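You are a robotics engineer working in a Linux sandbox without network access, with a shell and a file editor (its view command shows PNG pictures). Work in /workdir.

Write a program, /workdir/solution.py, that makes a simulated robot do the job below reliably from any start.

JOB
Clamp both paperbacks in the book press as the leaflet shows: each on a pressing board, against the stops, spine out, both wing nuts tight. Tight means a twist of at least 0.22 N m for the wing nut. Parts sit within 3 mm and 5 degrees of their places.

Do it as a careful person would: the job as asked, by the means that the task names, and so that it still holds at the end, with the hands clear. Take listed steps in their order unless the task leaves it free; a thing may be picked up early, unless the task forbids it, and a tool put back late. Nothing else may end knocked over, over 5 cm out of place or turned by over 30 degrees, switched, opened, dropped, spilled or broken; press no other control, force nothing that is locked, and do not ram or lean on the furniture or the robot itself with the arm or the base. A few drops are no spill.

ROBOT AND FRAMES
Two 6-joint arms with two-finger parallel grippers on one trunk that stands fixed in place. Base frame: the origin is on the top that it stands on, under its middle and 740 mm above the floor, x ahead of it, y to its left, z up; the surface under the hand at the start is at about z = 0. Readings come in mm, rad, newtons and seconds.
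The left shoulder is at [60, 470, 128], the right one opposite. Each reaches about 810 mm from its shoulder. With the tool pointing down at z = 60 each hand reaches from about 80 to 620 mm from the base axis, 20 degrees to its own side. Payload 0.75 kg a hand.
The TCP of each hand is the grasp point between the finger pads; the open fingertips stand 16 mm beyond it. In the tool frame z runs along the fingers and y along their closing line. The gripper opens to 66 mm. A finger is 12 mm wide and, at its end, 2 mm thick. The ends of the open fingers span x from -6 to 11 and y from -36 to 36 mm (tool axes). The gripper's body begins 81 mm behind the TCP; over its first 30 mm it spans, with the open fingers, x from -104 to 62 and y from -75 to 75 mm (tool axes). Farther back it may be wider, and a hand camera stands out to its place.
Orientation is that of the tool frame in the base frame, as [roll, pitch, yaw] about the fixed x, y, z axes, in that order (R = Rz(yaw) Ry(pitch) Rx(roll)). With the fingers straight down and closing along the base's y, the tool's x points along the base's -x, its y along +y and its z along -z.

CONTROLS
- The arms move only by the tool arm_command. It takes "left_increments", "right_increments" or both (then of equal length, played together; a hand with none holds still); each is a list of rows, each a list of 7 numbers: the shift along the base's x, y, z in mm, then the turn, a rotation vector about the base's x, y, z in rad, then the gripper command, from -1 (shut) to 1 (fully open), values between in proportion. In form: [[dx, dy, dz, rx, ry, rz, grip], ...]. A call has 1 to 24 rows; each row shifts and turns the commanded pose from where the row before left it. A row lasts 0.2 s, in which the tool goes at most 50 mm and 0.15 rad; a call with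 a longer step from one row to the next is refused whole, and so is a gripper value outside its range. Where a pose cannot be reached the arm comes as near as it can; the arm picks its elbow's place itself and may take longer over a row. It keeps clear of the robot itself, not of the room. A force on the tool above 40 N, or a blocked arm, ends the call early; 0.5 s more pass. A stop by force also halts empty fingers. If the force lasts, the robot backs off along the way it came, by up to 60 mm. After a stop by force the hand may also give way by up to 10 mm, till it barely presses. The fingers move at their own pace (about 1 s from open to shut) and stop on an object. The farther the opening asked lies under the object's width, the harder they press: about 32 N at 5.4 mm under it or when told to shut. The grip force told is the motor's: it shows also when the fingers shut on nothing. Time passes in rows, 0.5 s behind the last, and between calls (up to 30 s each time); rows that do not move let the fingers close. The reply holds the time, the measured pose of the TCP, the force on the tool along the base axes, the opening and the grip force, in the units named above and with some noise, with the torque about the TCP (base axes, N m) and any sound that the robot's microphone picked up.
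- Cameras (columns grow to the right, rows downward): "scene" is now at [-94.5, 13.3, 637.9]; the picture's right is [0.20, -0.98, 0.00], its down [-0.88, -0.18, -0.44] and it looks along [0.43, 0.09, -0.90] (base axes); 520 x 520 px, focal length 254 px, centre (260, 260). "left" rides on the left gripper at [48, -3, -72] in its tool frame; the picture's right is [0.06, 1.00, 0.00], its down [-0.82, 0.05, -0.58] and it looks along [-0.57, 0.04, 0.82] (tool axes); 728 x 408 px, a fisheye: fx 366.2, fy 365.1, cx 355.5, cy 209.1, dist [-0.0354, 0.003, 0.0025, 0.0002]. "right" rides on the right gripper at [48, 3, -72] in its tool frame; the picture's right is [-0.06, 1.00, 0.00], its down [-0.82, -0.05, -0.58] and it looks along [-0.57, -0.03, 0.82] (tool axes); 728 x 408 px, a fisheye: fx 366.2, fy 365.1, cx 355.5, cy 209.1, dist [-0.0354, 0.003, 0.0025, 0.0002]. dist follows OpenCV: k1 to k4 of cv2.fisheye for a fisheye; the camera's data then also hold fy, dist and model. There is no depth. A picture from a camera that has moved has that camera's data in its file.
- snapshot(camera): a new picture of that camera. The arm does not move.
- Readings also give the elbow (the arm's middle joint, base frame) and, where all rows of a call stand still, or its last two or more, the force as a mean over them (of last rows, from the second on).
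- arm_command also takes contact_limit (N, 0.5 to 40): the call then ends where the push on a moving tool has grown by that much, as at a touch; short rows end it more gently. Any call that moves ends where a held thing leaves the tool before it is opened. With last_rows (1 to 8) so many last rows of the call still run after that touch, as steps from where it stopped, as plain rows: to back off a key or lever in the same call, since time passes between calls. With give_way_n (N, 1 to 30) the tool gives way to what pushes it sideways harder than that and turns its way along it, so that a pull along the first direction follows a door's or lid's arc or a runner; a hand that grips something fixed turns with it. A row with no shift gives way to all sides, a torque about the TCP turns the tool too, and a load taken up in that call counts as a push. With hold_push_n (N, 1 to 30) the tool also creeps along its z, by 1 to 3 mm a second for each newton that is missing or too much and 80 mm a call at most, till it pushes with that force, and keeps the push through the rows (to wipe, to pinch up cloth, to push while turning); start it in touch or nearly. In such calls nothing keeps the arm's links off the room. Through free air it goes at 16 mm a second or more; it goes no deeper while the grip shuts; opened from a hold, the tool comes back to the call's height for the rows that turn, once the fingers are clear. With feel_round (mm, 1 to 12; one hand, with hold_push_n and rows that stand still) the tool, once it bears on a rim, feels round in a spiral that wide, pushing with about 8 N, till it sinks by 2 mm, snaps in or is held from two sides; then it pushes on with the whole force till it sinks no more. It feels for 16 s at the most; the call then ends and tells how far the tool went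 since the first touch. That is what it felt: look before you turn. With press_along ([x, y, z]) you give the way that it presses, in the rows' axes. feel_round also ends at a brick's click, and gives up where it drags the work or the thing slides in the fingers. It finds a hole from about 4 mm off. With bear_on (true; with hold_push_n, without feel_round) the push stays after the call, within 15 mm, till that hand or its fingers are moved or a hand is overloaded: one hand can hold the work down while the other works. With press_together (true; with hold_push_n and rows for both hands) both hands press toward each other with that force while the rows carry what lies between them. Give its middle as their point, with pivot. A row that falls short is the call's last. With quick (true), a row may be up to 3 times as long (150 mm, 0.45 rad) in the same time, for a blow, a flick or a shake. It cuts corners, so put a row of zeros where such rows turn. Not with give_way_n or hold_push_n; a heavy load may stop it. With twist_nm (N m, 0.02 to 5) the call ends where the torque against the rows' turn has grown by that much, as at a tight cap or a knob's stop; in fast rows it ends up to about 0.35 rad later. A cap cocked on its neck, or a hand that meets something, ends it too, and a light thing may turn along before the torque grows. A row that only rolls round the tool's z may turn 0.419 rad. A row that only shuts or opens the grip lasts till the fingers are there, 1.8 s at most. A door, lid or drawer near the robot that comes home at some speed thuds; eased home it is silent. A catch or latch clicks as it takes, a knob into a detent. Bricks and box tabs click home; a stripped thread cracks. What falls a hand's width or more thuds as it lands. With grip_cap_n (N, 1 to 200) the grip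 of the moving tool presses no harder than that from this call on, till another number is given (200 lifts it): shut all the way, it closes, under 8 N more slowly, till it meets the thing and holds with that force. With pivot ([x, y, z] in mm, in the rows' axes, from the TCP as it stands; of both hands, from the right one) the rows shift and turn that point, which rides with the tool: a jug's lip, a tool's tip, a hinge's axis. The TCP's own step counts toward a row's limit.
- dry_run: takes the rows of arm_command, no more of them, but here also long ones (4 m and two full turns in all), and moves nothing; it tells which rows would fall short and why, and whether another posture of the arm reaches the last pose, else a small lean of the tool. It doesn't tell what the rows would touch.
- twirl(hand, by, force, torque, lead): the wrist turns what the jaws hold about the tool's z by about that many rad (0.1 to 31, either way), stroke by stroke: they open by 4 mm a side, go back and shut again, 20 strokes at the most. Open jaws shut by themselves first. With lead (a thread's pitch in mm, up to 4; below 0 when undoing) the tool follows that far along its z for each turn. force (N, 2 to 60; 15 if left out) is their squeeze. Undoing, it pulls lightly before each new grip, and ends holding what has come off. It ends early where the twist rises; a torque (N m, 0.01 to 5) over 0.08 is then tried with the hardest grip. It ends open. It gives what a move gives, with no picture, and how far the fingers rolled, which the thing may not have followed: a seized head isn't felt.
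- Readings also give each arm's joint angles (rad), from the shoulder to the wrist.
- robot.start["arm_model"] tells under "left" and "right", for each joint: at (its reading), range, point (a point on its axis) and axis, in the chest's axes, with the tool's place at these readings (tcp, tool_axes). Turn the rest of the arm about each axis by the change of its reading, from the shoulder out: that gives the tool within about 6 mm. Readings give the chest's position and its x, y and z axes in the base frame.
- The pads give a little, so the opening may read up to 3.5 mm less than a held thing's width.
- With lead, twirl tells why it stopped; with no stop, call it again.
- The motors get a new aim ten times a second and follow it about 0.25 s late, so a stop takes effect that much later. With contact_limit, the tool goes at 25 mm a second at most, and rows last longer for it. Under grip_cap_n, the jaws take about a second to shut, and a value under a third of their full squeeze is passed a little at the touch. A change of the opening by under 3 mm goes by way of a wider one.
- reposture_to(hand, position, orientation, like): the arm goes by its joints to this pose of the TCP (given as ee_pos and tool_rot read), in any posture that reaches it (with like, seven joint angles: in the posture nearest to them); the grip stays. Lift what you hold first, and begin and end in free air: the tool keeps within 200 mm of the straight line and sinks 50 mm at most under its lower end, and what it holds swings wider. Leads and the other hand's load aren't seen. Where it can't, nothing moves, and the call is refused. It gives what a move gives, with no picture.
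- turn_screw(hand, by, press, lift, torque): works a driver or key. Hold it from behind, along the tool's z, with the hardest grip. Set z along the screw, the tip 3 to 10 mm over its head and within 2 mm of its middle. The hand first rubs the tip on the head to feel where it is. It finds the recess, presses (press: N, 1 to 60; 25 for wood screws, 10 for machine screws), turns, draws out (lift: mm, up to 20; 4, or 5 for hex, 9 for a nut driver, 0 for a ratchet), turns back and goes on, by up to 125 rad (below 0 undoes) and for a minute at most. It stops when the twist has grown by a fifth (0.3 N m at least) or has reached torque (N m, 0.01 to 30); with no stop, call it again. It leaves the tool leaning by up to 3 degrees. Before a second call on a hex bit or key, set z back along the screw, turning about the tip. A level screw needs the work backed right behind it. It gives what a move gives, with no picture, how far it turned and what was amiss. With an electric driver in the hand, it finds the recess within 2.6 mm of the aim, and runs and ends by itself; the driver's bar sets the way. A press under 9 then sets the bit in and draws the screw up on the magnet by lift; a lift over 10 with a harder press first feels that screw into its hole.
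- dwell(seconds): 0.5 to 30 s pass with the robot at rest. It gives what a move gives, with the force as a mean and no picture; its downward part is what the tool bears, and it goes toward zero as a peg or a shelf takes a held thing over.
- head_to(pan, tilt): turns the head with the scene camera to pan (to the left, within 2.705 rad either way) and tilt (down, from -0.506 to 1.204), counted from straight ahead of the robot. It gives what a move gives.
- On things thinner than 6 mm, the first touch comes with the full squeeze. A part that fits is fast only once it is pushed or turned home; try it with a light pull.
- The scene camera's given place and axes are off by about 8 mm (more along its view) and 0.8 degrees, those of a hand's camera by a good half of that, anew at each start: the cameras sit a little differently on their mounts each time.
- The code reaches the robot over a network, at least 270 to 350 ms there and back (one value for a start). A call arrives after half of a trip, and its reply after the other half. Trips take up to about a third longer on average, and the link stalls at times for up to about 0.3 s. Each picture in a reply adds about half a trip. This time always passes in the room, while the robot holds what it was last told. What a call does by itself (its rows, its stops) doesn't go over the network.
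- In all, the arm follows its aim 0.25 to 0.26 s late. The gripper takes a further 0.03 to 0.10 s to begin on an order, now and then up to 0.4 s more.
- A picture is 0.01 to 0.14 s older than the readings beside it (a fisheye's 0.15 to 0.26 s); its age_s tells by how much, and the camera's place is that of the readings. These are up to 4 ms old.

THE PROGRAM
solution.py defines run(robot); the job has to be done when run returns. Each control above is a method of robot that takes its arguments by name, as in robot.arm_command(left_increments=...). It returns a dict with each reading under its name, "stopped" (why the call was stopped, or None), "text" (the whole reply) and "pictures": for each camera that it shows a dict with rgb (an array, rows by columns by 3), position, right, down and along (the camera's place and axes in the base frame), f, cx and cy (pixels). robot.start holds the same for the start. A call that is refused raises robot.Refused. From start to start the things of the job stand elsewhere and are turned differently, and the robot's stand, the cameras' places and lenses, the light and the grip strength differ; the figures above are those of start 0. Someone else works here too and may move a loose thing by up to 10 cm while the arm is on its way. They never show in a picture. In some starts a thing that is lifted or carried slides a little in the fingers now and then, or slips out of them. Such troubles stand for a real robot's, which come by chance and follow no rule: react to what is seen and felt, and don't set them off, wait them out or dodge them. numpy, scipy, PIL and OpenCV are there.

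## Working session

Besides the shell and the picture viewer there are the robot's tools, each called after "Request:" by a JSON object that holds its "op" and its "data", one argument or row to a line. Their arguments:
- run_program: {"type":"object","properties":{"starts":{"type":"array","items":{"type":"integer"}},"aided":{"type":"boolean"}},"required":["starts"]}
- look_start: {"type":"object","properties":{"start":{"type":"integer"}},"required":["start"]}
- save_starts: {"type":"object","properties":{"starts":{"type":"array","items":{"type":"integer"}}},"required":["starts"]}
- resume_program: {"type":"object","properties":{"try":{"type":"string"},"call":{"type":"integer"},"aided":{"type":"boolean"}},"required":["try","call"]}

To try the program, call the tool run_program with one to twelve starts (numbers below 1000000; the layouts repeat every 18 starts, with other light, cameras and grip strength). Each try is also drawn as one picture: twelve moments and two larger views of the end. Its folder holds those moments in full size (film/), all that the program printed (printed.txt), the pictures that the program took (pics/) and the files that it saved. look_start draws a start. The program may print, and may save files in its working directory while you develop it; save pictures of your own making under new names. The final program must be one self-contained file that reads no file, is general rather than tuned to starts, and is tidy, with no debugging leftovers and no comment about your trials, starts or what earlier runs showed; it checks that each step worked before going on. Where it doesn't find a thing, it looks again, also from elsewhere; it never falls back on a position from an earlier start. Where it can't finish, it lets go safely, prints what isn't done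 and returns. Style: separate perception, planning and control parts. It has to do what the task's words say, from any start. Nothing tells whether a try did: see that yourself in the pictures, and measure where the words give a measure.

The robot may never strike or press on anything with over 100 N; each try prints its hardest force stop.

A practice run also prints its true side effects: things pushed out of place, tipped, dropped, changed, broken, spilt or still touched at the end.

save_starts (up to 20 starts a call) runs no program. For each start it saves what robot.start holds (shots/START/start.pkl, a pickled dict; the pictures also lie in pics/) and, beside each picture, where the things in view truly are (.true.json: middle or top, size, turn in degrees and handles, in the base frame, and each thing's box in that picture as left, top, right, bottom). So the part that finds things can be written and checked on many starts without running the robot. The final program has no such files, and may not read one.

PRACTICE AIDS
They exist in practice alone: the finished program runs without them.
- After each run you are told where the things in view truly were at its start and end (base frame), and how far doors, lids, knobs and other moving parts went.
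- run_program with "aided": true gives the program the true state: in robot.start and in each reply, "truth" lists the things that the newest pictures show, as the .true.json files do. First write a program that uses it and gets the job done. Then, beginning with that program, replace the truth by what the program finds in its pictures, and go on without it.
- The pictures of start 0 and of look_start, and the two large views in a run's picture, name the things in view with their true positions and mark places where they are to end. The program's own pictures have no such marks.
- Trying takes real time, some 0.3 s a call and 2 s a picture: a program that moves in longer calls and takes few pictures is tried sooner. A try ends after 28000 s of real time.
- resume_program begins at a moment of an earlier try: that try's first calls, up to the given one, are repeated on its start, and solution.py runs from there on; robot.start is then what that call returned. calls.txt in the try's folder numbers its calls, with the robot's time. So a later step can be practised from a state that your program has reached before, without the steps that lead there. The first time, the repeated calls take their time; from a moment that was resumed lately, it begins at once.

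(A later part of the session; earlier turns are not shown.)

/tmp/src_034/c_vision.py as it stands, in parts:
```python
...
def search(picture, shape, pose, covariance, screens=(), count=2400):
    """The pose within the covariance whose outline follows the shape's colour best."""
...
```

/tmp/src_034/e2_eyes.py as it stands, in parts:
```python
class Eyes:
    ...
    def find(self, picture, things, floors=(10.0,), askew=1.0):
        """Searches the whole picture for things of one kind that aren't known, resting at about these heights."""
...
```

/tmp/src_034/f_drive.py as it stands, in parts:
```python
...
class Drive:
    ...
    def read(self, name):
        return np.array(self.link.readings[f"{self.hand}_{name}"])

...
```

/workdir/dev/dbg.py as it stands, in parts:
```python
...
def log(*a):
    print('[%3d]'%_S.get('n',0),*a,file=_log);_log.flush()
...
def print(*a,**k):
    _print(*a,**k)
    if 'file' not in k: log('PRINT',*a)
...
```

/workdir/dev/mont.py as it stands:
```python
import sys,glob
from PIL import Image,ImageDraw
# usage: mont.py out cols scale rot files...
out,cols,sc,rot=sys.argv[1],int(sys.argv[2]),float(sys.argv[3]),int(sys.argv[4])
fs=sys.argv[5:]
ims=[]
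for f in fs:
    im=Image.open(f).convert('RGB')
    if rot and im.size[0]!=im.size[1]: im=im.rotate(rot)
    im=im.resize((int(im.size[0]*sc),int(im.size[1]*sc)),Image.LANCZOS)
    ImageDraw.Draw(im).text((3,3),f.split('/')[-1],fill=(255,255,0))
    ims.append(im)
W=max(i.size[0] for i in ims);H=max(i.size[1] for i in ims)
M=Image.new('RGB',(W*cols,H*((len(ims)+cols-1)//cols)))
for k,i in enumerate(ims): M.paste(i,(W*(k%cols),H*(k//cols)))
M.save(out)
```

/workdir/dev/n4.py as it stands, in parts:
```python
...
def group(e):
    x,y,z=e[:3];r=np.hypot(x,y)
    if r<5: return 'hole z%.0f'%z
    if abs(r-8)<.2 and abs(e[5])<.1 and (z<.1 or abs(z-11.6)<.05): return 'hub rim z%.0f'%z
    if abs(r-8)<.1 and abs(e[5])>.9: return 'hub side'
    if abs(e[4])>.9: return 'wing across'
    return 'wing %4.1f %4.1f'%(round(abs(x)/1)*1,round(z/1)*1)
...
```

View /workdir/runs/034_start95/film.png

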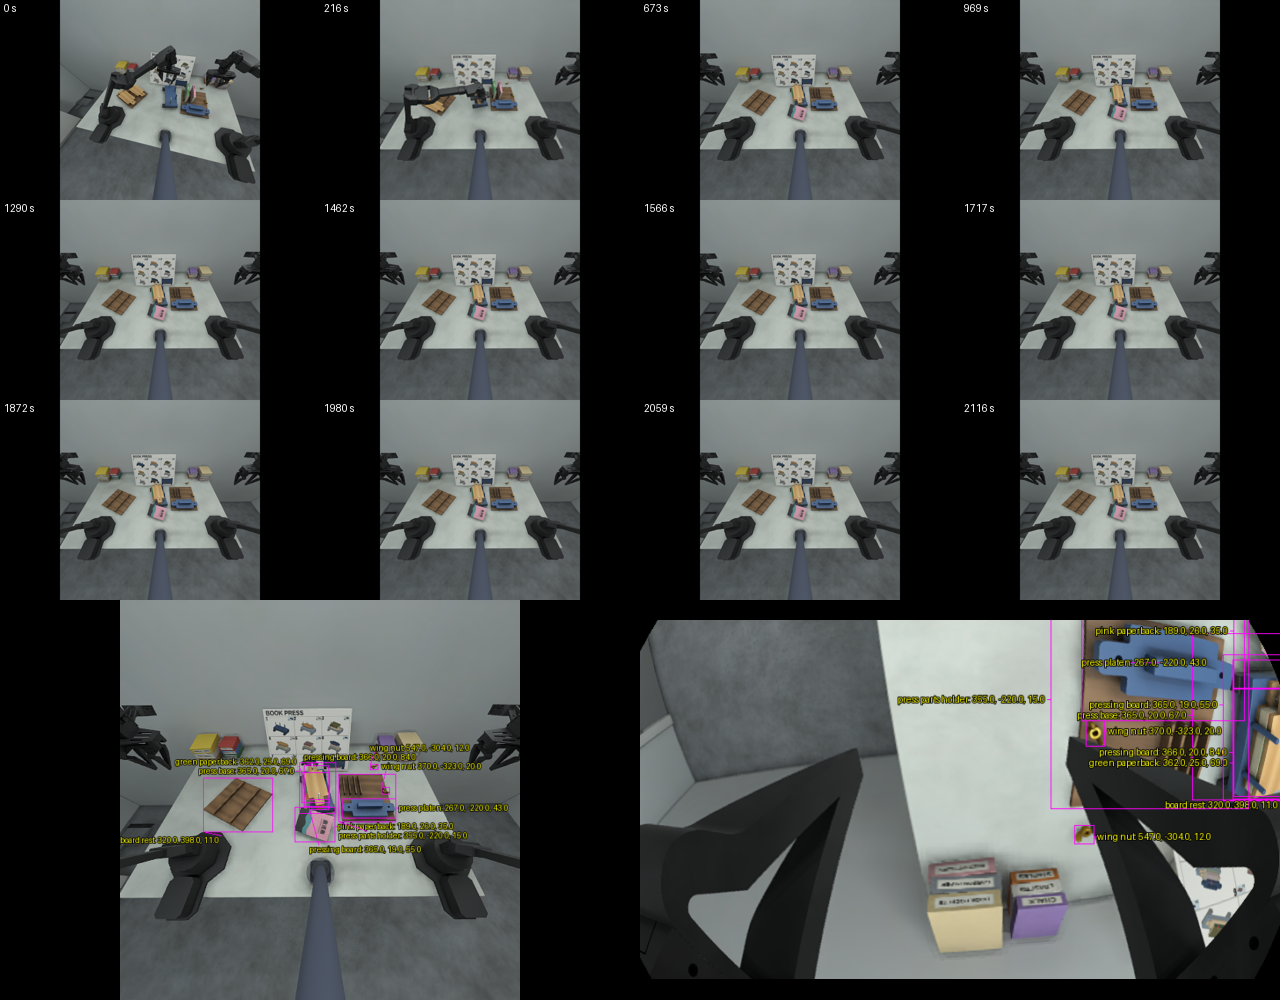

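```bash
cd /workdir && cat > /tmp/slips.py <<'EOF'
import re,glob
n=0
for f in sorted(glob.glob('runs/0[23]*_start*/log.txt')):
    if f[5:8]<'024' or f[5:8] in('026','029','030','032','033'): continue
    n+=1
    L=open(f).read().split('\n');what=None;hold=None;k=0
    for i,l in enumerate(L):
        m=re.search(r'PLAN (\w+ ?\w*) places',l)
        if m: what=m.group(1);hold=None;k=0;plan=l[l.find('s ('):][2:40]
        if ' hold ' in l: hold=re.search(r'at \[(.*?)\]',l).group(1);k+=1
        if 'Trouble' in l and ('left the tool' in l or 'slipped' in l):
            c=[x for x in L[i:i+12] if 'CLEAR' in x and 'gap' in x and float(re.search(r'gap ([-\d.]+)',x).group(1))<3]
            r=re.search(r'row (\d+)',l)
            print(f[5:-8],l[:5],what,plan,'holds',k,'last',hold,'row',r and r.group(1),'at',c and re.search(r'at \[(.*?)\]',c[0]).group(1))
print(n,'runs')
EOF
python /tmp/slips.py; cat src/e2_eyes.py
```

```text
024_start21 [ 44] pressing board ('left', 'grasp', [0], 'final', array( holds 1 last 385.1 291.4  71.8 row 9 at 328.7 211.7 116.8
025_start34 [ 83] green paperback ('right', 'grasp', [8], 'final', array holds 0 last None row 9 at 419.  -78.7 148.4
025_start34 [105] green paperback ('right', 'grasp', [4], 'via', array([ holds 0 last None row 9 at 414.7 -79.6 140.5
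027_start47 [798] wing nut ('left', 'grasp', [11], 'final', array holds 0 last None row 9 at   78.7 -122.1   44.2
028_start61 [278] wing nut ('right', 'grasp', [9], 'final', array holds 0 last None row 8 at  382.8 -266.1   77.3
028_start64 [ 41] pressing board ('left', 'grasp', [0], 'final', array( holds 0 last None row 9 at 365.9 398.6  68.8
028_start64 [ 63] pressing board ('left', 'grasp', [2], 'final', array( holds 1 last 361.6 400.3  66.1 row 9 at 331.4 353.5 195. 
028_start71 [183] pressing board ('left', 'grasp', [0], 'final', array( holds 7 last 255.7  33.8 119.7 row 7 at 237.3  31.5 119. 
031_start77 [443] wing nut ('right', 'grasp', [31], 'final', arra holds 0 last None row None at  378.  -317.5   67.1
031_start77 [497] wing nut ('right', 'grasp', [51], 'final', arra holds 1 last  397.8 -379.8   50.7 row 1 at  399.4 -378.7   53.5
031_start77 [547] wing nut ('left', 'grasp', [2], 'final', array( holds 1 last 128.6  31.9  60.5 row 9 at 181.8 105.7 180.2
031_start81 [204] pink paperback ('right', 'grasp', [8], 'final', array holds 1 last  413.3 -244.8  137.  row 5 at  414.8 -207.7  145.4
031_start86 [214] pink paperback ('right', 'grasp', [3], 'via', array([ holds 0 last None row 8 at  355.  -138.3  143.3
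034_start101 [148] pressing board ('left', 'grasp', [0], 'final', array( holds 0 last None row 8 at 321.2 314.1  69.8
034_start101 [241] pink paperback ('left', 'grasp', [10], 'final', array holds 1 last 129.4   4.4 127.3 row 17 at 207.  158.2 288.5
034_start90 [161] pressing board ('left', 'grasp', [0], 'final', array( holds 0 last None row 8 at 357.9 470.6  72.2
034_start95 [246] pink paperback ('left', 'grasp', [10], 'final', array holds 1 last 125.1   3.4 128.  row 10 at 177.2 112.  238.5
64 runs
class Eyes:
    """Takes pictures and keeps the world's estimate up with them."""

    def __init__(self, link, world):
        self.link, self.world = link, world
        self.doubtful, self.refuted = {}, collections.defaultdict(list)
        pictures = link.readings["pictures"]
        self.white = {name: table_colour(data["rgb"]) for name, data in pictures.items()}

    def picture(self, name, mask=True):
        picture = Picture(self.link.call("snapshot", camera=name)["pictures"][name], self.white[name])
        picture.name, world = name, self.world
        if name == "scene":
            camera = inverse(world.camera(name, picture))
            for hand, drive in world.drives.items():
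                for shape, pose in drive.arm.links(drive.joints + world.values[hand, "offsets"], 38.0):
                    picture.cover(carry(camera @ pose, list(itertools.product(*shape.bounds.T))))
        elif mask:
            for side in (-1, 1):
                picture.cover(carry(inverse(world.values[name, "mount"]), on_finger(FINGER, world.drives[name].gap, side)))
        return picture

    def screens(self, picture, but=()):
        """What may hide a thing from the camera, with poses in the camera's frame."""
        world = self.world
        solids = [(thing.shape, world.pose(thing)) for thing in world.things if thing not in but]
        solids += [(hand_shape(round(drive.gap)), world.tool(hand)) for hand, drive in world.drives.items() if hand != picture.name]
        camera = inverse(world.camera(picture.name, picture))
        return [(shape, camera @ pose) for shape, pose in solids]

    def check_fingers(self, hand):
        """Finds where the camera sits on a hand from the outline of the open fingers."""
        picture = self.picture(hand, mask=False)
        expected, rates = self.world.relation(hand, picture, hand)
        doubt = 2 * rates @ self.world.covariance @ rates.T + spread(0.3, 0.2)
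        fit = match(picture, fingers_shape(self.world.drives[hand].gap), expected, doubt)
        if fit.share > 0.7:
            self.world.absorb(fit, hand, picture, hand)
        return fit.share > 0.7

    def taken(self, thing, pose, sight=0 * Z):
        """Whether another thing of the same kind is at this pose, or a loose one on this line of sight through it."""
        middle = thing.shape.bounds.mean(0)
        for other in self.world.things:
            if other is not thing and other.name == thing.name:
                off = carry(pose - self.world.pose(other), middle)
                off -= (other not in self.world.carrier) * (off @ sight) * sight
                if np.linalg.norm(off) < 25 or clearance(thing.shape, pose, other.shape, self.world.pose(other)) < -2:
                    return True
        return False

    def see(self, picture, thing, roving=True):
        """Looks for a thing about where it should be; if roving, also where it may have got to."""
        world, screens = self.world, self.screens(picture, [thing])
        expected, rates = relation = world.relation(picture.name, picture, thing)
        doubt = 2 * rates @ world.covariance @ rates.T + spread(0.5, 0.4)
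        if world.holder(thing):
            leeway = spread((4, 1, 4), (2, 10, 2), inverse(world.values[thing]))
        elif thing in world.carrier:
            leeway = world.upright(thing, (6, 6, 4), (3, 3, 4))
        else:
            leeway = world.upright(thing, (40, 40, 4), (2.5, 2.5, 15))
        fit = match(picture, thing.shape, expected, doubt, screens)
        if roving and (fit.share < 0.75 or not fit.good):
            wider = match(picture, thing.shape, expected, doubt + leeway, screens)
            if wider.good and wider.support > max(fit.support + 12, 10):
                fit = wider
        if not fit.good or self.taken(thing, world.camera(picture.name, picture) @ fit.pose):
            return None
        if world.weigh(fit, relation)[2] > 25:
            sure = fit.support >= 10 if thing in world.carrier else fit.share > 0.78 and fit.count > min(len(thing.shape.edges) / 7, 130)
            if not (roving and sure):
                return None
            world.doubt(thing, leeway)
        world.absorb(fit, picture.name, picture, thing)
        return fit

    def see_turn(self, picture, nut):
        """Finds how far a nut on its stud is turned, if the picture shows it at another turn than expected."""
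        world, screens = self.world, self.screens(picture, [nut])
        expected, _ = world.relation(picture.name, picture, nut)
        doubt = spread((2, 2, 1), (1, 1, 10))
        fits = [match(picture, nut.shape, expected @ turn(angle * Z), doubt, screens) for angle in np.arange(6) * 30 * DEG]
        best = max(fits, key=lambda fit: (fit.good, fit.share))
        if best.good and best.share > max(fits[0].share + 0.1, 0.62):
            world.values[nut] = world.values[nut] @ turn(yaw_of(inverse(expected) @ best.pose) * Z)
            world.doubt(nut, world.upright(nut, (0, 0, 0.3), (0, 0, 5)))

    def look(self, name, *things, besides=()):
        """Takes a picture and tells whether the things are all seen in it; others are used if they show."""
        picture = self.picture(name)
        for thing in things:
            if thing.spins and thing in self.world.carrier and not self.world.holder(thing):
                self.see_turn(picture, thing)
        seen = [self.see(picture, thing) for thing in things]
        for thing in besides:
            self.see(picture, thing, roving=False)
        return all(seen)

    def find(self, picture, things, floors=(10.0,), askew=1.0):
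        """Searches the whole picture for things of one kind that aren't known, resting at about these heights."""
        world, missing = self.world, [thing for thing in things if thing not in self.world.values]
        if not missing:
            return
        camera, shape, screens = world.camera(picture.name, picture), things[0].shape, self.screens(picture)
        rests = [shift(floor * Z) @ rest for floor in floors for rest in things[0].rests + things[0].tumbles * (askew > 1)]
        refuted = self.refuted[things[0].name] * (picture.name == "scene")
        solids = [(other.shape, world.pose(other)) for other in world.things if other.rests]
        for fit in discover(picture, camera, shape, rests, screens, askew):
            middle = carry(fit.pose, shape.bounds.mean(0))
            sight, plain = camera[:3, :3] @ unit(middle), fit.good and fit.share >= 0.7 and fit.count >= 40
            plain &= all(np.linalg.norm(np.cross(point - camera[:3, 3], sight)) > 25 for point in refuted)
            if not missing or not plain or self.taken(missing[0], camera @ fit.pose, sight):
                continue
            room = min((clearance(shape, camera @ fit.pose, *solid) for solid in solids), default=np.inf)
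            if room > -7:
                thing, pose = missing.pop(0), title_first(picture, fit.pose) if shape.colour in BOOK_THICK else fit.pose
                world.place(thing, camera @ pose, (40, 40, 11), (3, 3, 10))
                world.absorb(Fit(picture, shape, pose, pose, spread(8, 4), screens), picture.name, picture, thing)
                pixels = picture.focal[0] * np.ptp(shape.bounds[:, 0]) / np.linalg.norm(middle)
                self.doubtful[thing] = pixels < 32 or (picture.name == "scene" and room < 5)

    def vague(self, thing):
        """Whether a loose thing was too small or too close to others, where it was found, to tell how it lies."""
        return thing in self.world.values and thing not in self.world.carrier and self.doubtful[thing]

    def bare_table(self, picture, margin, but=()):
        """A test of where this scene picture shows nothing but the table and these things, with so many pixels round it."""
        camera = inverse(self.world.camera("scene", picture))
        bare = cv2.medianBlur(np.uint8(picture.tint("table") > 0.3), 3)
        for thing in but:
            outline = cv2.convexHull(np.int32(picture.project(carry(camera @ self.world.pose(thing), thing.shape.hull))))
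            cv2.polylines(cv2.fillConvexPoly(bare, outline, 1), [outline], True, 1, 5)
        bare = cv2.erode(cv2.morphologyEx(bare, cv2.MORPH_OPEN, np.ones((9, 9))), np.ones((2 * margin + 1,) * 2))
        bare[[0, -1]] = bare[:, [0, -1]] = 0

        def test(points):
            pixels = np.clip(picture.project(carry(camera, points)) + 0.5, 0, np.subtract(bare.shape[::-1], 1)).astype(int)
            return bare[pixels[..., 1], pixels[..., 0]] > 0

        return test
```

```bash
cd /workdir && cat src/c_vision.py
```

```text
# ============================================================================
# Perception: matching shapes with pictures
# ============================================================================

# A colour runs from pale to deep in log(red / green) and log(blue / green), against the table's,
# within a width; then come the middle and the width of its log(brightness).
COLOURS = {
    "blue": ((-0.20, 0.28), (-0.60, 0.55), 0.08, -0.7, 1.6),
    "green": ((-0.28, -0.27), (-0.42, -0.45), 0.13, -0.7, 1.6),
    "pink": ((0.24, 0.07), (0.42, 0.12), 0.075, -0.5, 1.6),
    "board": ((0.21, -0.34), (0.30, -0.50), 0.08, -0.1, 0.6),
    "wood": ((0.22, -0.19), (0.28, -0.26), 0.07, -0.9, 0.7),
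    "brass": ((0.22, -0.9), (0.50, -1.9), 0.2, -0.9, 1.8),
    "finger": ((0.0, 0.0), (0.0, 0.1), 0.3, -2.2, 0.9),
    "table": ((0.01, -0.01), (-0.02, 0.04), 0.06, -0.1, 0.38),
}


def log_colours(rgb):
    red, green, blue = np.moveaxis(np.log(cv2.GaussianBlur(np.float32(rgb), (0, 0), 0.6) + 4), 2, 0)
    return np.dstack([red - green, blue - green, green])


def table_colour(rgb):
    """The commonest bright and nearly grey colour."""
    colours = log_colours(rgb)[::3, ::3].reshape(-1, 3)
    colours = colours[np.abs(colours[:, :2]).max(1) < 0.25]
    return np.median(colours[colours[:, 2] >= np.percentile(colours[:, 2], 75)], axis=0)


class Picture:
    """A camera picture with its lens."""

    def __init__(self, data, white):
        self.data, self.image = data, np.float32(data["rgb"])
        self.colours = log_colours(data["rgb"]) - white
        self.focal = np.array([data["f"], data.get("fy", data["f"])])
        self.centre = np.array([data["cx"], data["cy"]])
        rows, columns = np.indices(self.image.shape[:2])
        self.clear = np.float32(np.hypot(columns - self.centre[0], rows - self.centre[1]) < 375)
        self.clear[:4] = self.clear[-4:] = self.clear[:, :4] = self.clear[:, -4:] = 0
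        self.memory = {}

    @property
    def given_pose(self):
        u, _, vt = np.linalg.svd(np.column_stack([self.data[axis] for axis in ("right", "down", "along")]))
        return from_axes(*(u @ vt).T, self.data["position"])

    def stretch(self, angle):
        return np.polyval([*self.data["dist"][::-1], 1], angle ** 2)

    def project(self, points):
        if "dist" in self.data:
            off = np.hypot(points[..., 0], points[..., 1]) + 1e-9
            angle = np.minimum(np.arctan2(off, points[..., 2]), 1.7)
            scale = angle * self.stretch(angle) / off
        else:
            scale = 1 / np.maximum(points[..., 2], 1)
        return points[..., :2] * scale[..., None] * self.focal + self.centre

    def ray(self, pixel):
        plane = (pixel - self.centre) / self.focal
        off = np.linalg.norm(plane)
        angle = np.arctan(off)
        for _ in range(8 if "dist" in self.data else 0):
            angle = off / self.stretch(angle)
        return np.append(np.sin(angle) * unit(plane), np.cos(angle))

    @staticmethod
    def sample(image, pixels):
        layout = pixels.shape[:-1] + image.shape[2:]
        if not pixels.size:
            return np.zeros(layout)
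        return cv2.remap(image, np.float32(pixels).reshape(len(pixels), -1, 2), None, cv2.INTER_LINEAR).reshape(layout)

    def cover(self, points):
        """Leaves out what lies behind the convex body with these corners."""
        pairs = np.array(list(itertools.combinations(points, 2)))
        between = np.linspace(pairs[:, 0], pairs[:, 1], 5).reshape(-1, 3)
        outline = cv2.convexHull(np.int32(np.round(self.project(between))))
        cv2.fillConvexPoly(self.clear, outline, 0)
        cv2.polylines(self.clear, [outline], True, 0, 9)

    def tint(self, colour):
        """How well each pixel has this colour, from 0 to 1."""
        if colour not in self.memory:
            pale, deep, width, brightness, latitude = COLOURS[colour]
            off, run = self.colours[..., :2] - pale, np.subtract(deep, pale)
            off -= np.clip(off @ run / (run @ run), 0, 1)[..., None] * run
            distance = (off ** 2).sum(2) / width ** 2 + ((self.colours[..., 2] - brightness) / latitude) ** 2
            self.memory[colour] = np.float32(1 / (1 + (distance / 1.6) ** 3))
        return self.memory[colour]

    def slopes(self, colour, blur):
        """The colour's gradient at a scale, 1 on a clean border, and whether the pixel counts."""
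        if (colour, blur) not in self.memory:
            weight, smooth = (cv2.GaussianBlur(layer, (0, 0), blur) for layer in (self.clear, self.tint(colour) * self.clear))
            down, across = np.gradient(smooth / np.maximum(weight, 0.02))
            layers = np.dstack([2.5 * blur * across, 2.5 * blur * down, np.ones_like(down)])
            self.memory[colour, blur] = np.float32(layers * self.clear[..., None])
        return self.memory[colour, blur]


def screened(points, eye, boxes, slack):
    """Which points lie behind one of the boxes, as seen from the eye."""
    way = eye - points
    way = np.where(np.abs(way) < 1e-9, 1e-9, way)[:, None]
    a, b = (boxes[:, 0] + slack - points[:, None]) / way, (boxes[:, 1] - slack - points[:, None]) / way
    enter, leave = np.minimum(a, b).max(2), np.maximum(a, b).min(2)
    return ((enter < leave) & (leave > 0) & (enter < 1)).any(1)


class Sighting:
    """The edges that a shape shows at a pose in the camera's frame, and how they move with it."""

    def __init__(self, picture, shape, pose, screens=(), outline_only=False):
        self.picture, self.shape, self.pose = picture, shape, pose
        eye, edges = inverse(pose)[:3, 3], shape.edges
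        view = unit(eye - edges[:, :3])
        one, other = (edges[:, 6:9] * view).sum(1), (edges[:, 9:12] * view).sum(1)
        outline = one * other < 0
        keep = np.where(edges[:, 12] > 0, outline, np.maximum(one, other) > 0.05)
        outline &= edges[:, 13] > 0
        keep &= outline | (not outline_only)
        keep[keep] = ~screened(edges[keep, :3], eye, shape.boxes, 0.4)
        for screen, place in screens:
            there = inverse(place)
            keep[keep] = ~screened(carry(there @ pose, edges[keep, :3]), there[:3, 3], screen.boxes, 0.2)
        edges, self.outline = edges[keep], outline[keep]
        nudges = [shift(0, 0, 0)] + [from_twist(step) for step in np.diag([1e-2] * 3 + [1e-4] * 3)]
        self.pixels, *moved = picture.project(np.array([carry(pose @ nudge, edges[:, :3]) for nudge in nudges]))
        self.motion = np.stack(moved - self.pixels, axis=2) / ([1e-2] * 3 + [1e-4] * 3)
        self.along = unit((self.motion[..., :3] * edges[:, None, 3:6]).sum(2))
        outward = (self.motion[..., :3] * (edges[:, None, 6:9] + edges[:, None, 9:12])).sum(2)
        self.normals = self.along[:, ::-1] * (1, -1)
        self.normals *= np.where((self.normals * outward).sum(1) < 0, -1, 1)[:, None]
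        self.rates = (self.motion * self.normals[..., None]).sum(1)
        self.clear = picture.sample(picture.clear, self.pixels) > 0.9

    def span(self, root):
        """By how many pixels the edges move under twists with this root of their covariance."""
        return np.sqrt(((self.rates @ root) ** 2).sum(1).mean())

    def contrast(self, twists, blur):
        """For each twist, the evidence that the colour ends at the outline."""
        chosen = np.flatnonzero(self.outline)[::self.outline.sum() // 110 + 1]
        moves = (np.float32(twists) @ np.float32(self.motion[chosen].reshape(-1, 6).T)).reshape(len(twists), -1, 2)
        slopes = self.picture.sample(self.picture.slopes(self.shape.colour, blur), moves + np.float32(self.pixels[chosen]))
        weights = np.column_stack([-self.normals[chosen], np.full(len(chosen), -0.1)])
        return slopes.reshape(len(twists), -1) @ np.float32(weights.ravel()) / max(len(chosen), 1)

    def steepness(self, places):
        """How fast the picture changes across each edge sample, at places half a pixel apart."""
        lines = self.pixels[:, None] + np.r_[places[0] - 0.5, places, places[-1] + 0.5][:, None] * self.normals[:, None]
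        profile = sum(self.picture.sample(self.picture.image, lines + side * self.along[:, None]) for side in (-1.5, 0, 1.5)) / 3
        return np.linalg.norm(profile[:, 2:] - profile[:, :-2], axis=2), self.picture.sample(self.picture.clear, lines[:, 1:-1]) > 0.9

    def offsets(self, reach):
        """For each edge sample, how far off the likeliest edge lies in the picture, and its strength."""
        places = np.arange(-2 * reach - 0.5, 2 * reach + 0.6, 0.5)
        steep, clear = self.steepness(places)
        before, here, after, places = steep[:, :-2], steep[:, 1:-1], steep[:, 2:], places[1:-1]
        peaks = (here >= before) & (here > after) & clear[:, 1:-1]
        merit = peaks * here / (here + 25) * np.exp(-0.5 * (places / reach) ** 2)
        best = np.arange(len(merit)), merit.argmax(1)
        bend = np.minimum(before[best] - 2 * here[best] + after[best], -1e-6)
        offsets = places[best[1]] + 0.5 * np.clip(0.5 * (before[best] - after[best]) / bend, -1, 1)
        return offsets, np.clip((here[best] - 3) / 12, 0, 1) * (merit[best] > 0) * self.clear


def anneal(merit, span, count):
    """The best of random draws from a unit normal that close in till they move the picture by about a pixel."""
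    generator, best, scale = np.random.default_rng(0), np.zeros((1, 6)), 1.0
    while True:
        draws = np.vstack([best, best[generator.integers(len(best), size=count)] + scale * generator.normal(size=(count, 6))])
        merits = merit(draws, span * scale) - 0.003 * (draws ** 2).sum(1)
        best = draws[np.argsort(-merits)[:max(4, count // 100)]]
        if span * scale < 2.5:
            return merits.max(), best[0]
        scale /= 2


def search(picture, shape, pose, covariance, screens=(), count=2400):
    """The pose within the covariance whose outline follows the shape's colour best."""
    sighting, root = Sighting(picture, shape, pose, screens, True), np.linalg.cholesky(covariance)
    if len(sighting.pixels) < 6:
        return -1.0, pose
    size = np.abs(np.linalg.det(np.cov(sighting.pixels.T))) ** 0.25

    def merit(draws, span):
        return sighting.contrast(draws @ root.T, 2 ** int(np.log2(np.clip(min(span, size) / 2.5, 1, 16))))

    best, draw = anneal(merit, sighting.span(root), count)
    return best * min(len(sighting.pixels) / 60, 1), pose @ from_twist(root @ draw)


def align(picture, shape, pose, covariance, screens=()):
    """The pose a few pixels off at which the most edges of any colour lie under the shape's."""
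    sighting, root = Sighting(picture, shape, pose, screens), np.linalg.cholesky(covariance)
    if sighting.clear.sum() < 6:
        return pose
    root = root * min(1, 6 / sighting.span(root))
    steep, clear = sighting.steepness(np.arange(-20, 20.1, 0.5))
    edges = np.float32(np.where(clear, steep / (steep + 10), 0.3)[sighting.clear])
    rates = np.float32(sighting.rates[sighting.clear] @ root)

    def merit(draws, span):
        columns = np.clip(np.float32(2 * draws) @ rates.T + 40.5, 0, 80).astype(int)
        return cv2.blur(edges, (2 * int(span / 2) + 1, 1))[np.arange(len(edges)), columns].mean(1)

    return pose @ from_twist(root @ anneal(merit, sighting.span(root), 1200)[1])


class Fit:
    """A shape's pose refined on the picture's edges, with what the picture says about it."""

    def __init__(self, picture, shape, pose, expected, covariance, screens=(), reaches=(4, 3, 2, 2, 1.5, 1.5, 1.2)):
        stiffness = np.linalg.inv(covariance)
        for reach in reaches:
            sighting = Sighting(picture, shape, pose, screens)
            offsets, strength = sighting.offsets(reach)
            pull, step = stiffness @ to_twist(inverse(pose) @ expected), np.zeros(6)
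            strength = strength * 2.5 * min(1, 80 / max(strength.sum(), 1))
            for _ in range(4):
                misses = offsets - sighting.rates @ step
                weights = strength / (1 + (2 * misses / reach) ** 2) ** 2
                self.information = sighting.rates.T @ (sighting.rates * weights[:, None])
                step = np.linalg.solve(self.information + stiffness, sighting.rates.T @ (weights * offsets) + pull)
            pose = pose @ from_twist(step)
        self.pose, self.gradient = pose, sighting.rates.T @ (weights * (offsets - sighting.rates @ step))
        self.surprise = to_twist(inverse(pose) @ expected) @ stiffness @ to_twist(inverse(pose) @ expected)
        self.count = int(sighting.clear.sum())
        border = sighting.outline & sighting.clear
        telling, hits = border if shape.glossy else sighting.clear, (np.abs(misses) < 1) & (strength > 0.2 * strength.max(initial=1e-6))
        self.share, self.contrast = hits[telling].sum() / max(telling.sum(), 1), 0.0
        if shape.colour and border.any():
            inside, outside = (picture.sample(picture.tint(shape.colour), sighting.pixels[border] + side * sighting.normals[border])
                               for side in (-1.8, 1.8))
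            self.contrast = float((inside - outside).mean())
        self.merit, self.support = self.share * self.contrast * min(self.count, 90), self.count * (self.share - 0.5)
        self.good = self.count >= 20 and self.share > 0.55 and self.contrast > (0.04 if self.support > 25 else 0.12)


def match(picture, shape, expected, covariance, screens=()):
    """Finds a shape about its expected pose in the camera's frame."""
    _, pose = search(picture, shape, expected, covariance, screens)
    _, pose = search(picture, shape, pose, covariance / 16, screens, 800)
    starts = [pose, align(picture, shape, pose, covariance, screens), align(picture, shape, expected, covariance, screens)]
    fits = [Fit(picture, shape, start, expected, covariance, screens) for start in starts]
    return max(fits, key=lambda fit: (fit.good, fit.support - fit.surprise))


def blobs(picture, camera, shape, height, most):
    """Places at a height over the table where the picture has much of a shape's colour."""
    size = np.sort(np.ptp(shape.bounds, axis=0))[1] * picture.focal[0] / (camera[2, 3] * 1.3)
    density = cv2.GaussianBlur(picture.tint(shape.colour) * picture.clear, (0, 0), max(1.5, size / 3))
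    window = np.ones((2 * int(size / 2) + 5,) * 2)
    peaks = np.argwhere((density == cv2.dilate(density, window)) & (density > 0.06))
    places = []
    for row, column in peaks[np.argsort(-density[tuple(peaks.T)])]:
        ray = camera[:3, :3] @ picture.ray(np.array([column, row]))
        place = camera[:3, 3] + ray * (height - camera[2, 3]) / min(ray[2], -1e-3)
        if -60 < place[0] < 760 and abs(place[1]) < 680 and np.hypot(*place[:2]) > 50:
            places.append(place)
    return places[:most]


def discover(picture, camera, shape, rests, screens=(), askew=1.0, most=8):
    """Fits of a shape that lies anywhere in view, about so many degrees off one of these resting poses, the best first."""
    middle, trials = shape.bounds.mean(0), []
    size = np.linalg.norm(np.ptp(shape.bounds, axis=0))
    for rest in rests:
        centre = carry(rest, middle)
        doubt = spread((size / 10, size / 10, 3 + askew), (askew, askew, 7), inverse(rest) @ shift(centre))
        for place, yaw in itertools.product(blobs(picture, camera, shape, centre[2], most), np.arange(0, 360, 20) * DEG):
            pose = inverse(camera) @ shift(place) @ turn(yaw * Z) @ shift(-centre) @ rest
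            trials.append((*search(picture, shape, pose, doubt, screens, 250), doubt))
    fits, tried = [], []
    for _, pose, doubt in sorted(trials, key=lambda trial: -trial[0]):
        gaps = [separation(pose, other) for other in tried]
        if len(tried) < 12 and all(distance > size / 8 or angle > 0.5 for distance, angle in gaps):
            tried.append(pose)
            fits.append(match(picture, shape, pose, doubt / 2, screens))
    return sorted(fits, key=lambda fit: -fit.merit)


def title_first(picture, pose):
    """A book's pose in the camera's frame, turned over if the title on its spine isn't at the -x end."""
    spine = np.array([[(end * x, -BOOK_WIDTH / 2, z) for x in range(8, 53, 2) for z in (-2, 0, 2)] for end in (-1, 1)])
    busy = picture.sample(np.float32(picture.colours[..., 2]), picture.project(carry(pose, spine))).std(1)
    return pose if busy[0] > busy[1] else pose @ turn(np.pi * Y)


def rack_under(green, pink):
    """The pose of the parts holder if the books at these poses stand in it, else None."""
    across = (pink - green)[:3, 3]
    normals = [np.sign(book[:3, 2] @ across) * book[:3, 2] for book in (green, pink)]
    if abs(np.linalg.norm(across) - 55) > 12 or max(angle_between(normal, across) for normal in normals) > 0.35:
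        return None
    frame = flat(*(green + pink)[:2, 3] / 2, 0, np.arctan2(*np.sum(normals, axis=0)[1::-1]))
    return frame @ shift(*-np.mean(list(RACK_SLOTS.values()), axis=0), 0)


def find_leaflet(picture, camera):
    """The pose of a sheet with three rows of three dark drawings, or None."""
    brightness = np.float32(picture.colours[..., 2])
    darkness = cv2.morphologyEx(brightness, cv2.MORPH_BLACKHAT, np.ones((25, 25)))
    ink = cv2.GaussianBlur(np.clip(darkness / 0.4, 0, 1), (0, 0), 1.5)
    places = np.array(list(itertools.product(range(300, 800, 8), range(-500, 500, 8), [0])))
    marks = np.vstack([leaflet_marks(0, 0), leaflet_marks(-52, -22), leaflet_marks(52, -22)])
    best, found = 0.62, None
    for yaw in np.arange(-150, -29, 5) * DEG:
        points = carry(inverse(camera), places[:, None] + carry(turn(yaw * Z), marks))
        seen = picture.sample(ink, picture.project(points))
        merit = seen[:, :9].mean(1) - seen[:, 9:].mean(1)
        if merit.max() > best:
            best, found = merit.max(), flat(*places[merit.argmax()], yaw)
    return found


def clutter_shape(picture, camera, bare, leaflet):
    """The wall, which meets the table in a dark line, and whatever stands before it beside the leaflet, in the base frame."""
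    shape, depths = Shape(), np.arange(520, 801, 10)
    strips = [y for y in range(-690, 700, 30) if leaflet is None or abs(y - leaflet[1, 3]) > 280]
    points = np.array([np.outer(depths, X) + y * Y for y in strips])
    lines = cv2.morphologyEx(np.float32(picture.colours[..., 2]), cv2.MORPH_BLACKHAT, np.ones((9, 1)))
    darkness = (bare(points) * picture.sample(lines, picture.project(carry(inverse(camera), points)))).sum(0)
    wall = depths[(darkness * (depths > 660)).argmax()] - 20
    shape.solid((wall, -700, 0), (wall + 40, 700, 500))
    for y, free in zip(strips, bare(points) & (depths < wall)):
        shape.solid((depths[free].max(initial=510) + 5, y - 15, 0), (wall + 40, y + 15, 105))
    return shape
```

```bash
cd /workdir && awk '/^\[24[0-9]\]|^\[25[0-9]\]|^\[26[0-5]\]/' runs/034_start101/log.txt | cut -c1-250 | grep -vE "see scene (press|platen|wing|parts)" | head -20; ls runs/034_start95/ | grep -E "ov_02(5|6)" | tr '\n' ' '; python dev/mont.py /tmp/m.png 2 1 0 runs/034_start95/ov_0258_left.jpg runs/034_start95/ov_0264_left.jpg runs/034_start95/ov_0298_left.jpg runs/034_start95/ov_0245_left.jpg
```

```text
[240]  see left pink paperback OK (38 0.95 0.68) chi 2 d [ 2.2 -0.5 -0.5 -0.7 -0.   0.4] at [130.    5.2  85.4] yaw 60.0 up [-49.6  28.6  -0.1] held [ 1.4 -3.6 -0.4 -0.6  0.1  0.3]
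[240] hold left at [129.4   4.4 127.3]  F [  0.4  -1.  -10.6] T [-0.37 -0.05 -0.01] gap 16.6 30.0
[241] STOPPED arm_command stopped in row 17 (left hand): the held thing left the tool; the commanded pose is now the measured one
[241] PRINT Trouble: the left hand was stopped in row 17 (left hand): the held thing left the tool; the commanded pose is now the measured one.
[241] CLEAR left at [207.  158.2 288.5]  F [-4.5 11.2 -7.8] T [0.41 0.08 0.04] gap 0.0 22.4
[245] CLEAR right at [ 264.5 -496.1  305.1]  F [-1.   1.  -3.2] T [-0.08 -0.21 -0.05] gap 43.7 0.1
[250] SCAN [('press', [320, 97, 67], 175), ('plate', [411, -305, 22], 1), ('wing ', [350, -206, 5], 14), ('parts', [350, -152, 15], -90), ('leafl', [634, 164, 133], -90), ('pink ', [175, 79, 57], 82)]
[250] PLAN pink paperback places 0 0.0s ('left', 'grasp', [10], 'final', array([321.3, 111.3, 126.5,  -2.6, -55.8, 166.3]))
[253]  see left pink paperback OK (49 0.96 0.88) chi 2 d [ 0.4  6.3 -2.9  0.4 -0.  -0.5] at [177.5  79.4  51.4] yaw 82.0 up [-56.7   8.    0.5] 
[255]  see left pink paperback OK (51 0.98 0.79) chi 0 d [-0.2 -0.2 -0.3  0.   0.1 -0.1] at [177.5  79.3  51.4] yaw 82.0 up [-56.7   8.    0.5] 
[257]  see left pink paperback OK (51 0.94 0.75) chi 2 d [-0.6 -0.4  0.1 -0.1  0.1  0.5] at [177.4  79.3  51.6] yaw 81.9 up [-56.7   8.    0.5] 
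[261]  see left pink paperback OK (38 0.95 0.59) chi 4 d [ 3.2 -1.1 -0.  -0.3 -0.1  1.1] at [177.2  83.7  81.8] yaw 82.1 up [-56.7   7.9   0.7] held [ 2.5 -0.7 -0.2 -0.5 -0.2  1. ]
[261] hold left at [177.5  80.7 126.6]  F [  0.5  -1.1 -10.4] T [-0.37 -0.11  0.  ] gap 16.3 29.8
[261]    in press pink paperback [141.4  24.8  82.1 -66.7  71.2 -71.6] 
[264]  see scene pink paperback FAIL (147 0.94 0.46) chi 29 d [-0.6  5.8  1.9  0.1 -0.1 -1. ] at [325.8 169.1 209.7] yaw 175.0 up [ -4.1 -34.7  45.4] held [ 2.5 -0.7 -0.2 -0.5 -0.2  1. ]
[265]  see left pink paperback OK (40 0.50 0.24) (40 0.95 0.71) chi 231 d [-0.1  5.2  0.5  0.6  0.  -1. ] at [325.6 164.7 206.9] yaw 174.1 up [ -4.1 -34.2  45.8] held [ 2.3  4.5  0.2  0.1 -0.2 -0. ]
[265]  see left press FAIL (56 0.89 0.01) chi 3 d [-1.2  1.   0.2  0.1 -0.   0.5] at [320.2  96.6  66.6] yaw 175.2 up [-0.2 -0.1 57.3] 
[265]  see left pressing board FAIL (0 0.00 0.00) chi 0 d [ 0. -0.  0.  0.  0.  0.] at [318.9  98.   55.1] yaw 175.3 up [-0.2 -0.  57.3] 
[265]  see left green paperback OK (53 0.94 0.95) chi 1 d [-0.4 -0.2 -0.2  0.3  0.1 -0.1] at [322.4 103.4  69.5] yaw 175.9 up [-0.2  0.3 57.3] 
[265]  see left pressing board FAIL (41 0.95 0.01) chi 2 d [ 0.1  0.4 -0.5 -0.2 -0.   0. ] at [320.7  95.6  84.4] yaw -4.8 up [-0.  -0.1 57.3] 
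ov_0255_scene.jpg ov_0258_left.jpg ov_0261_scene.jpg ov_0264_left.jpg ov_0268_scene.jpg 
```

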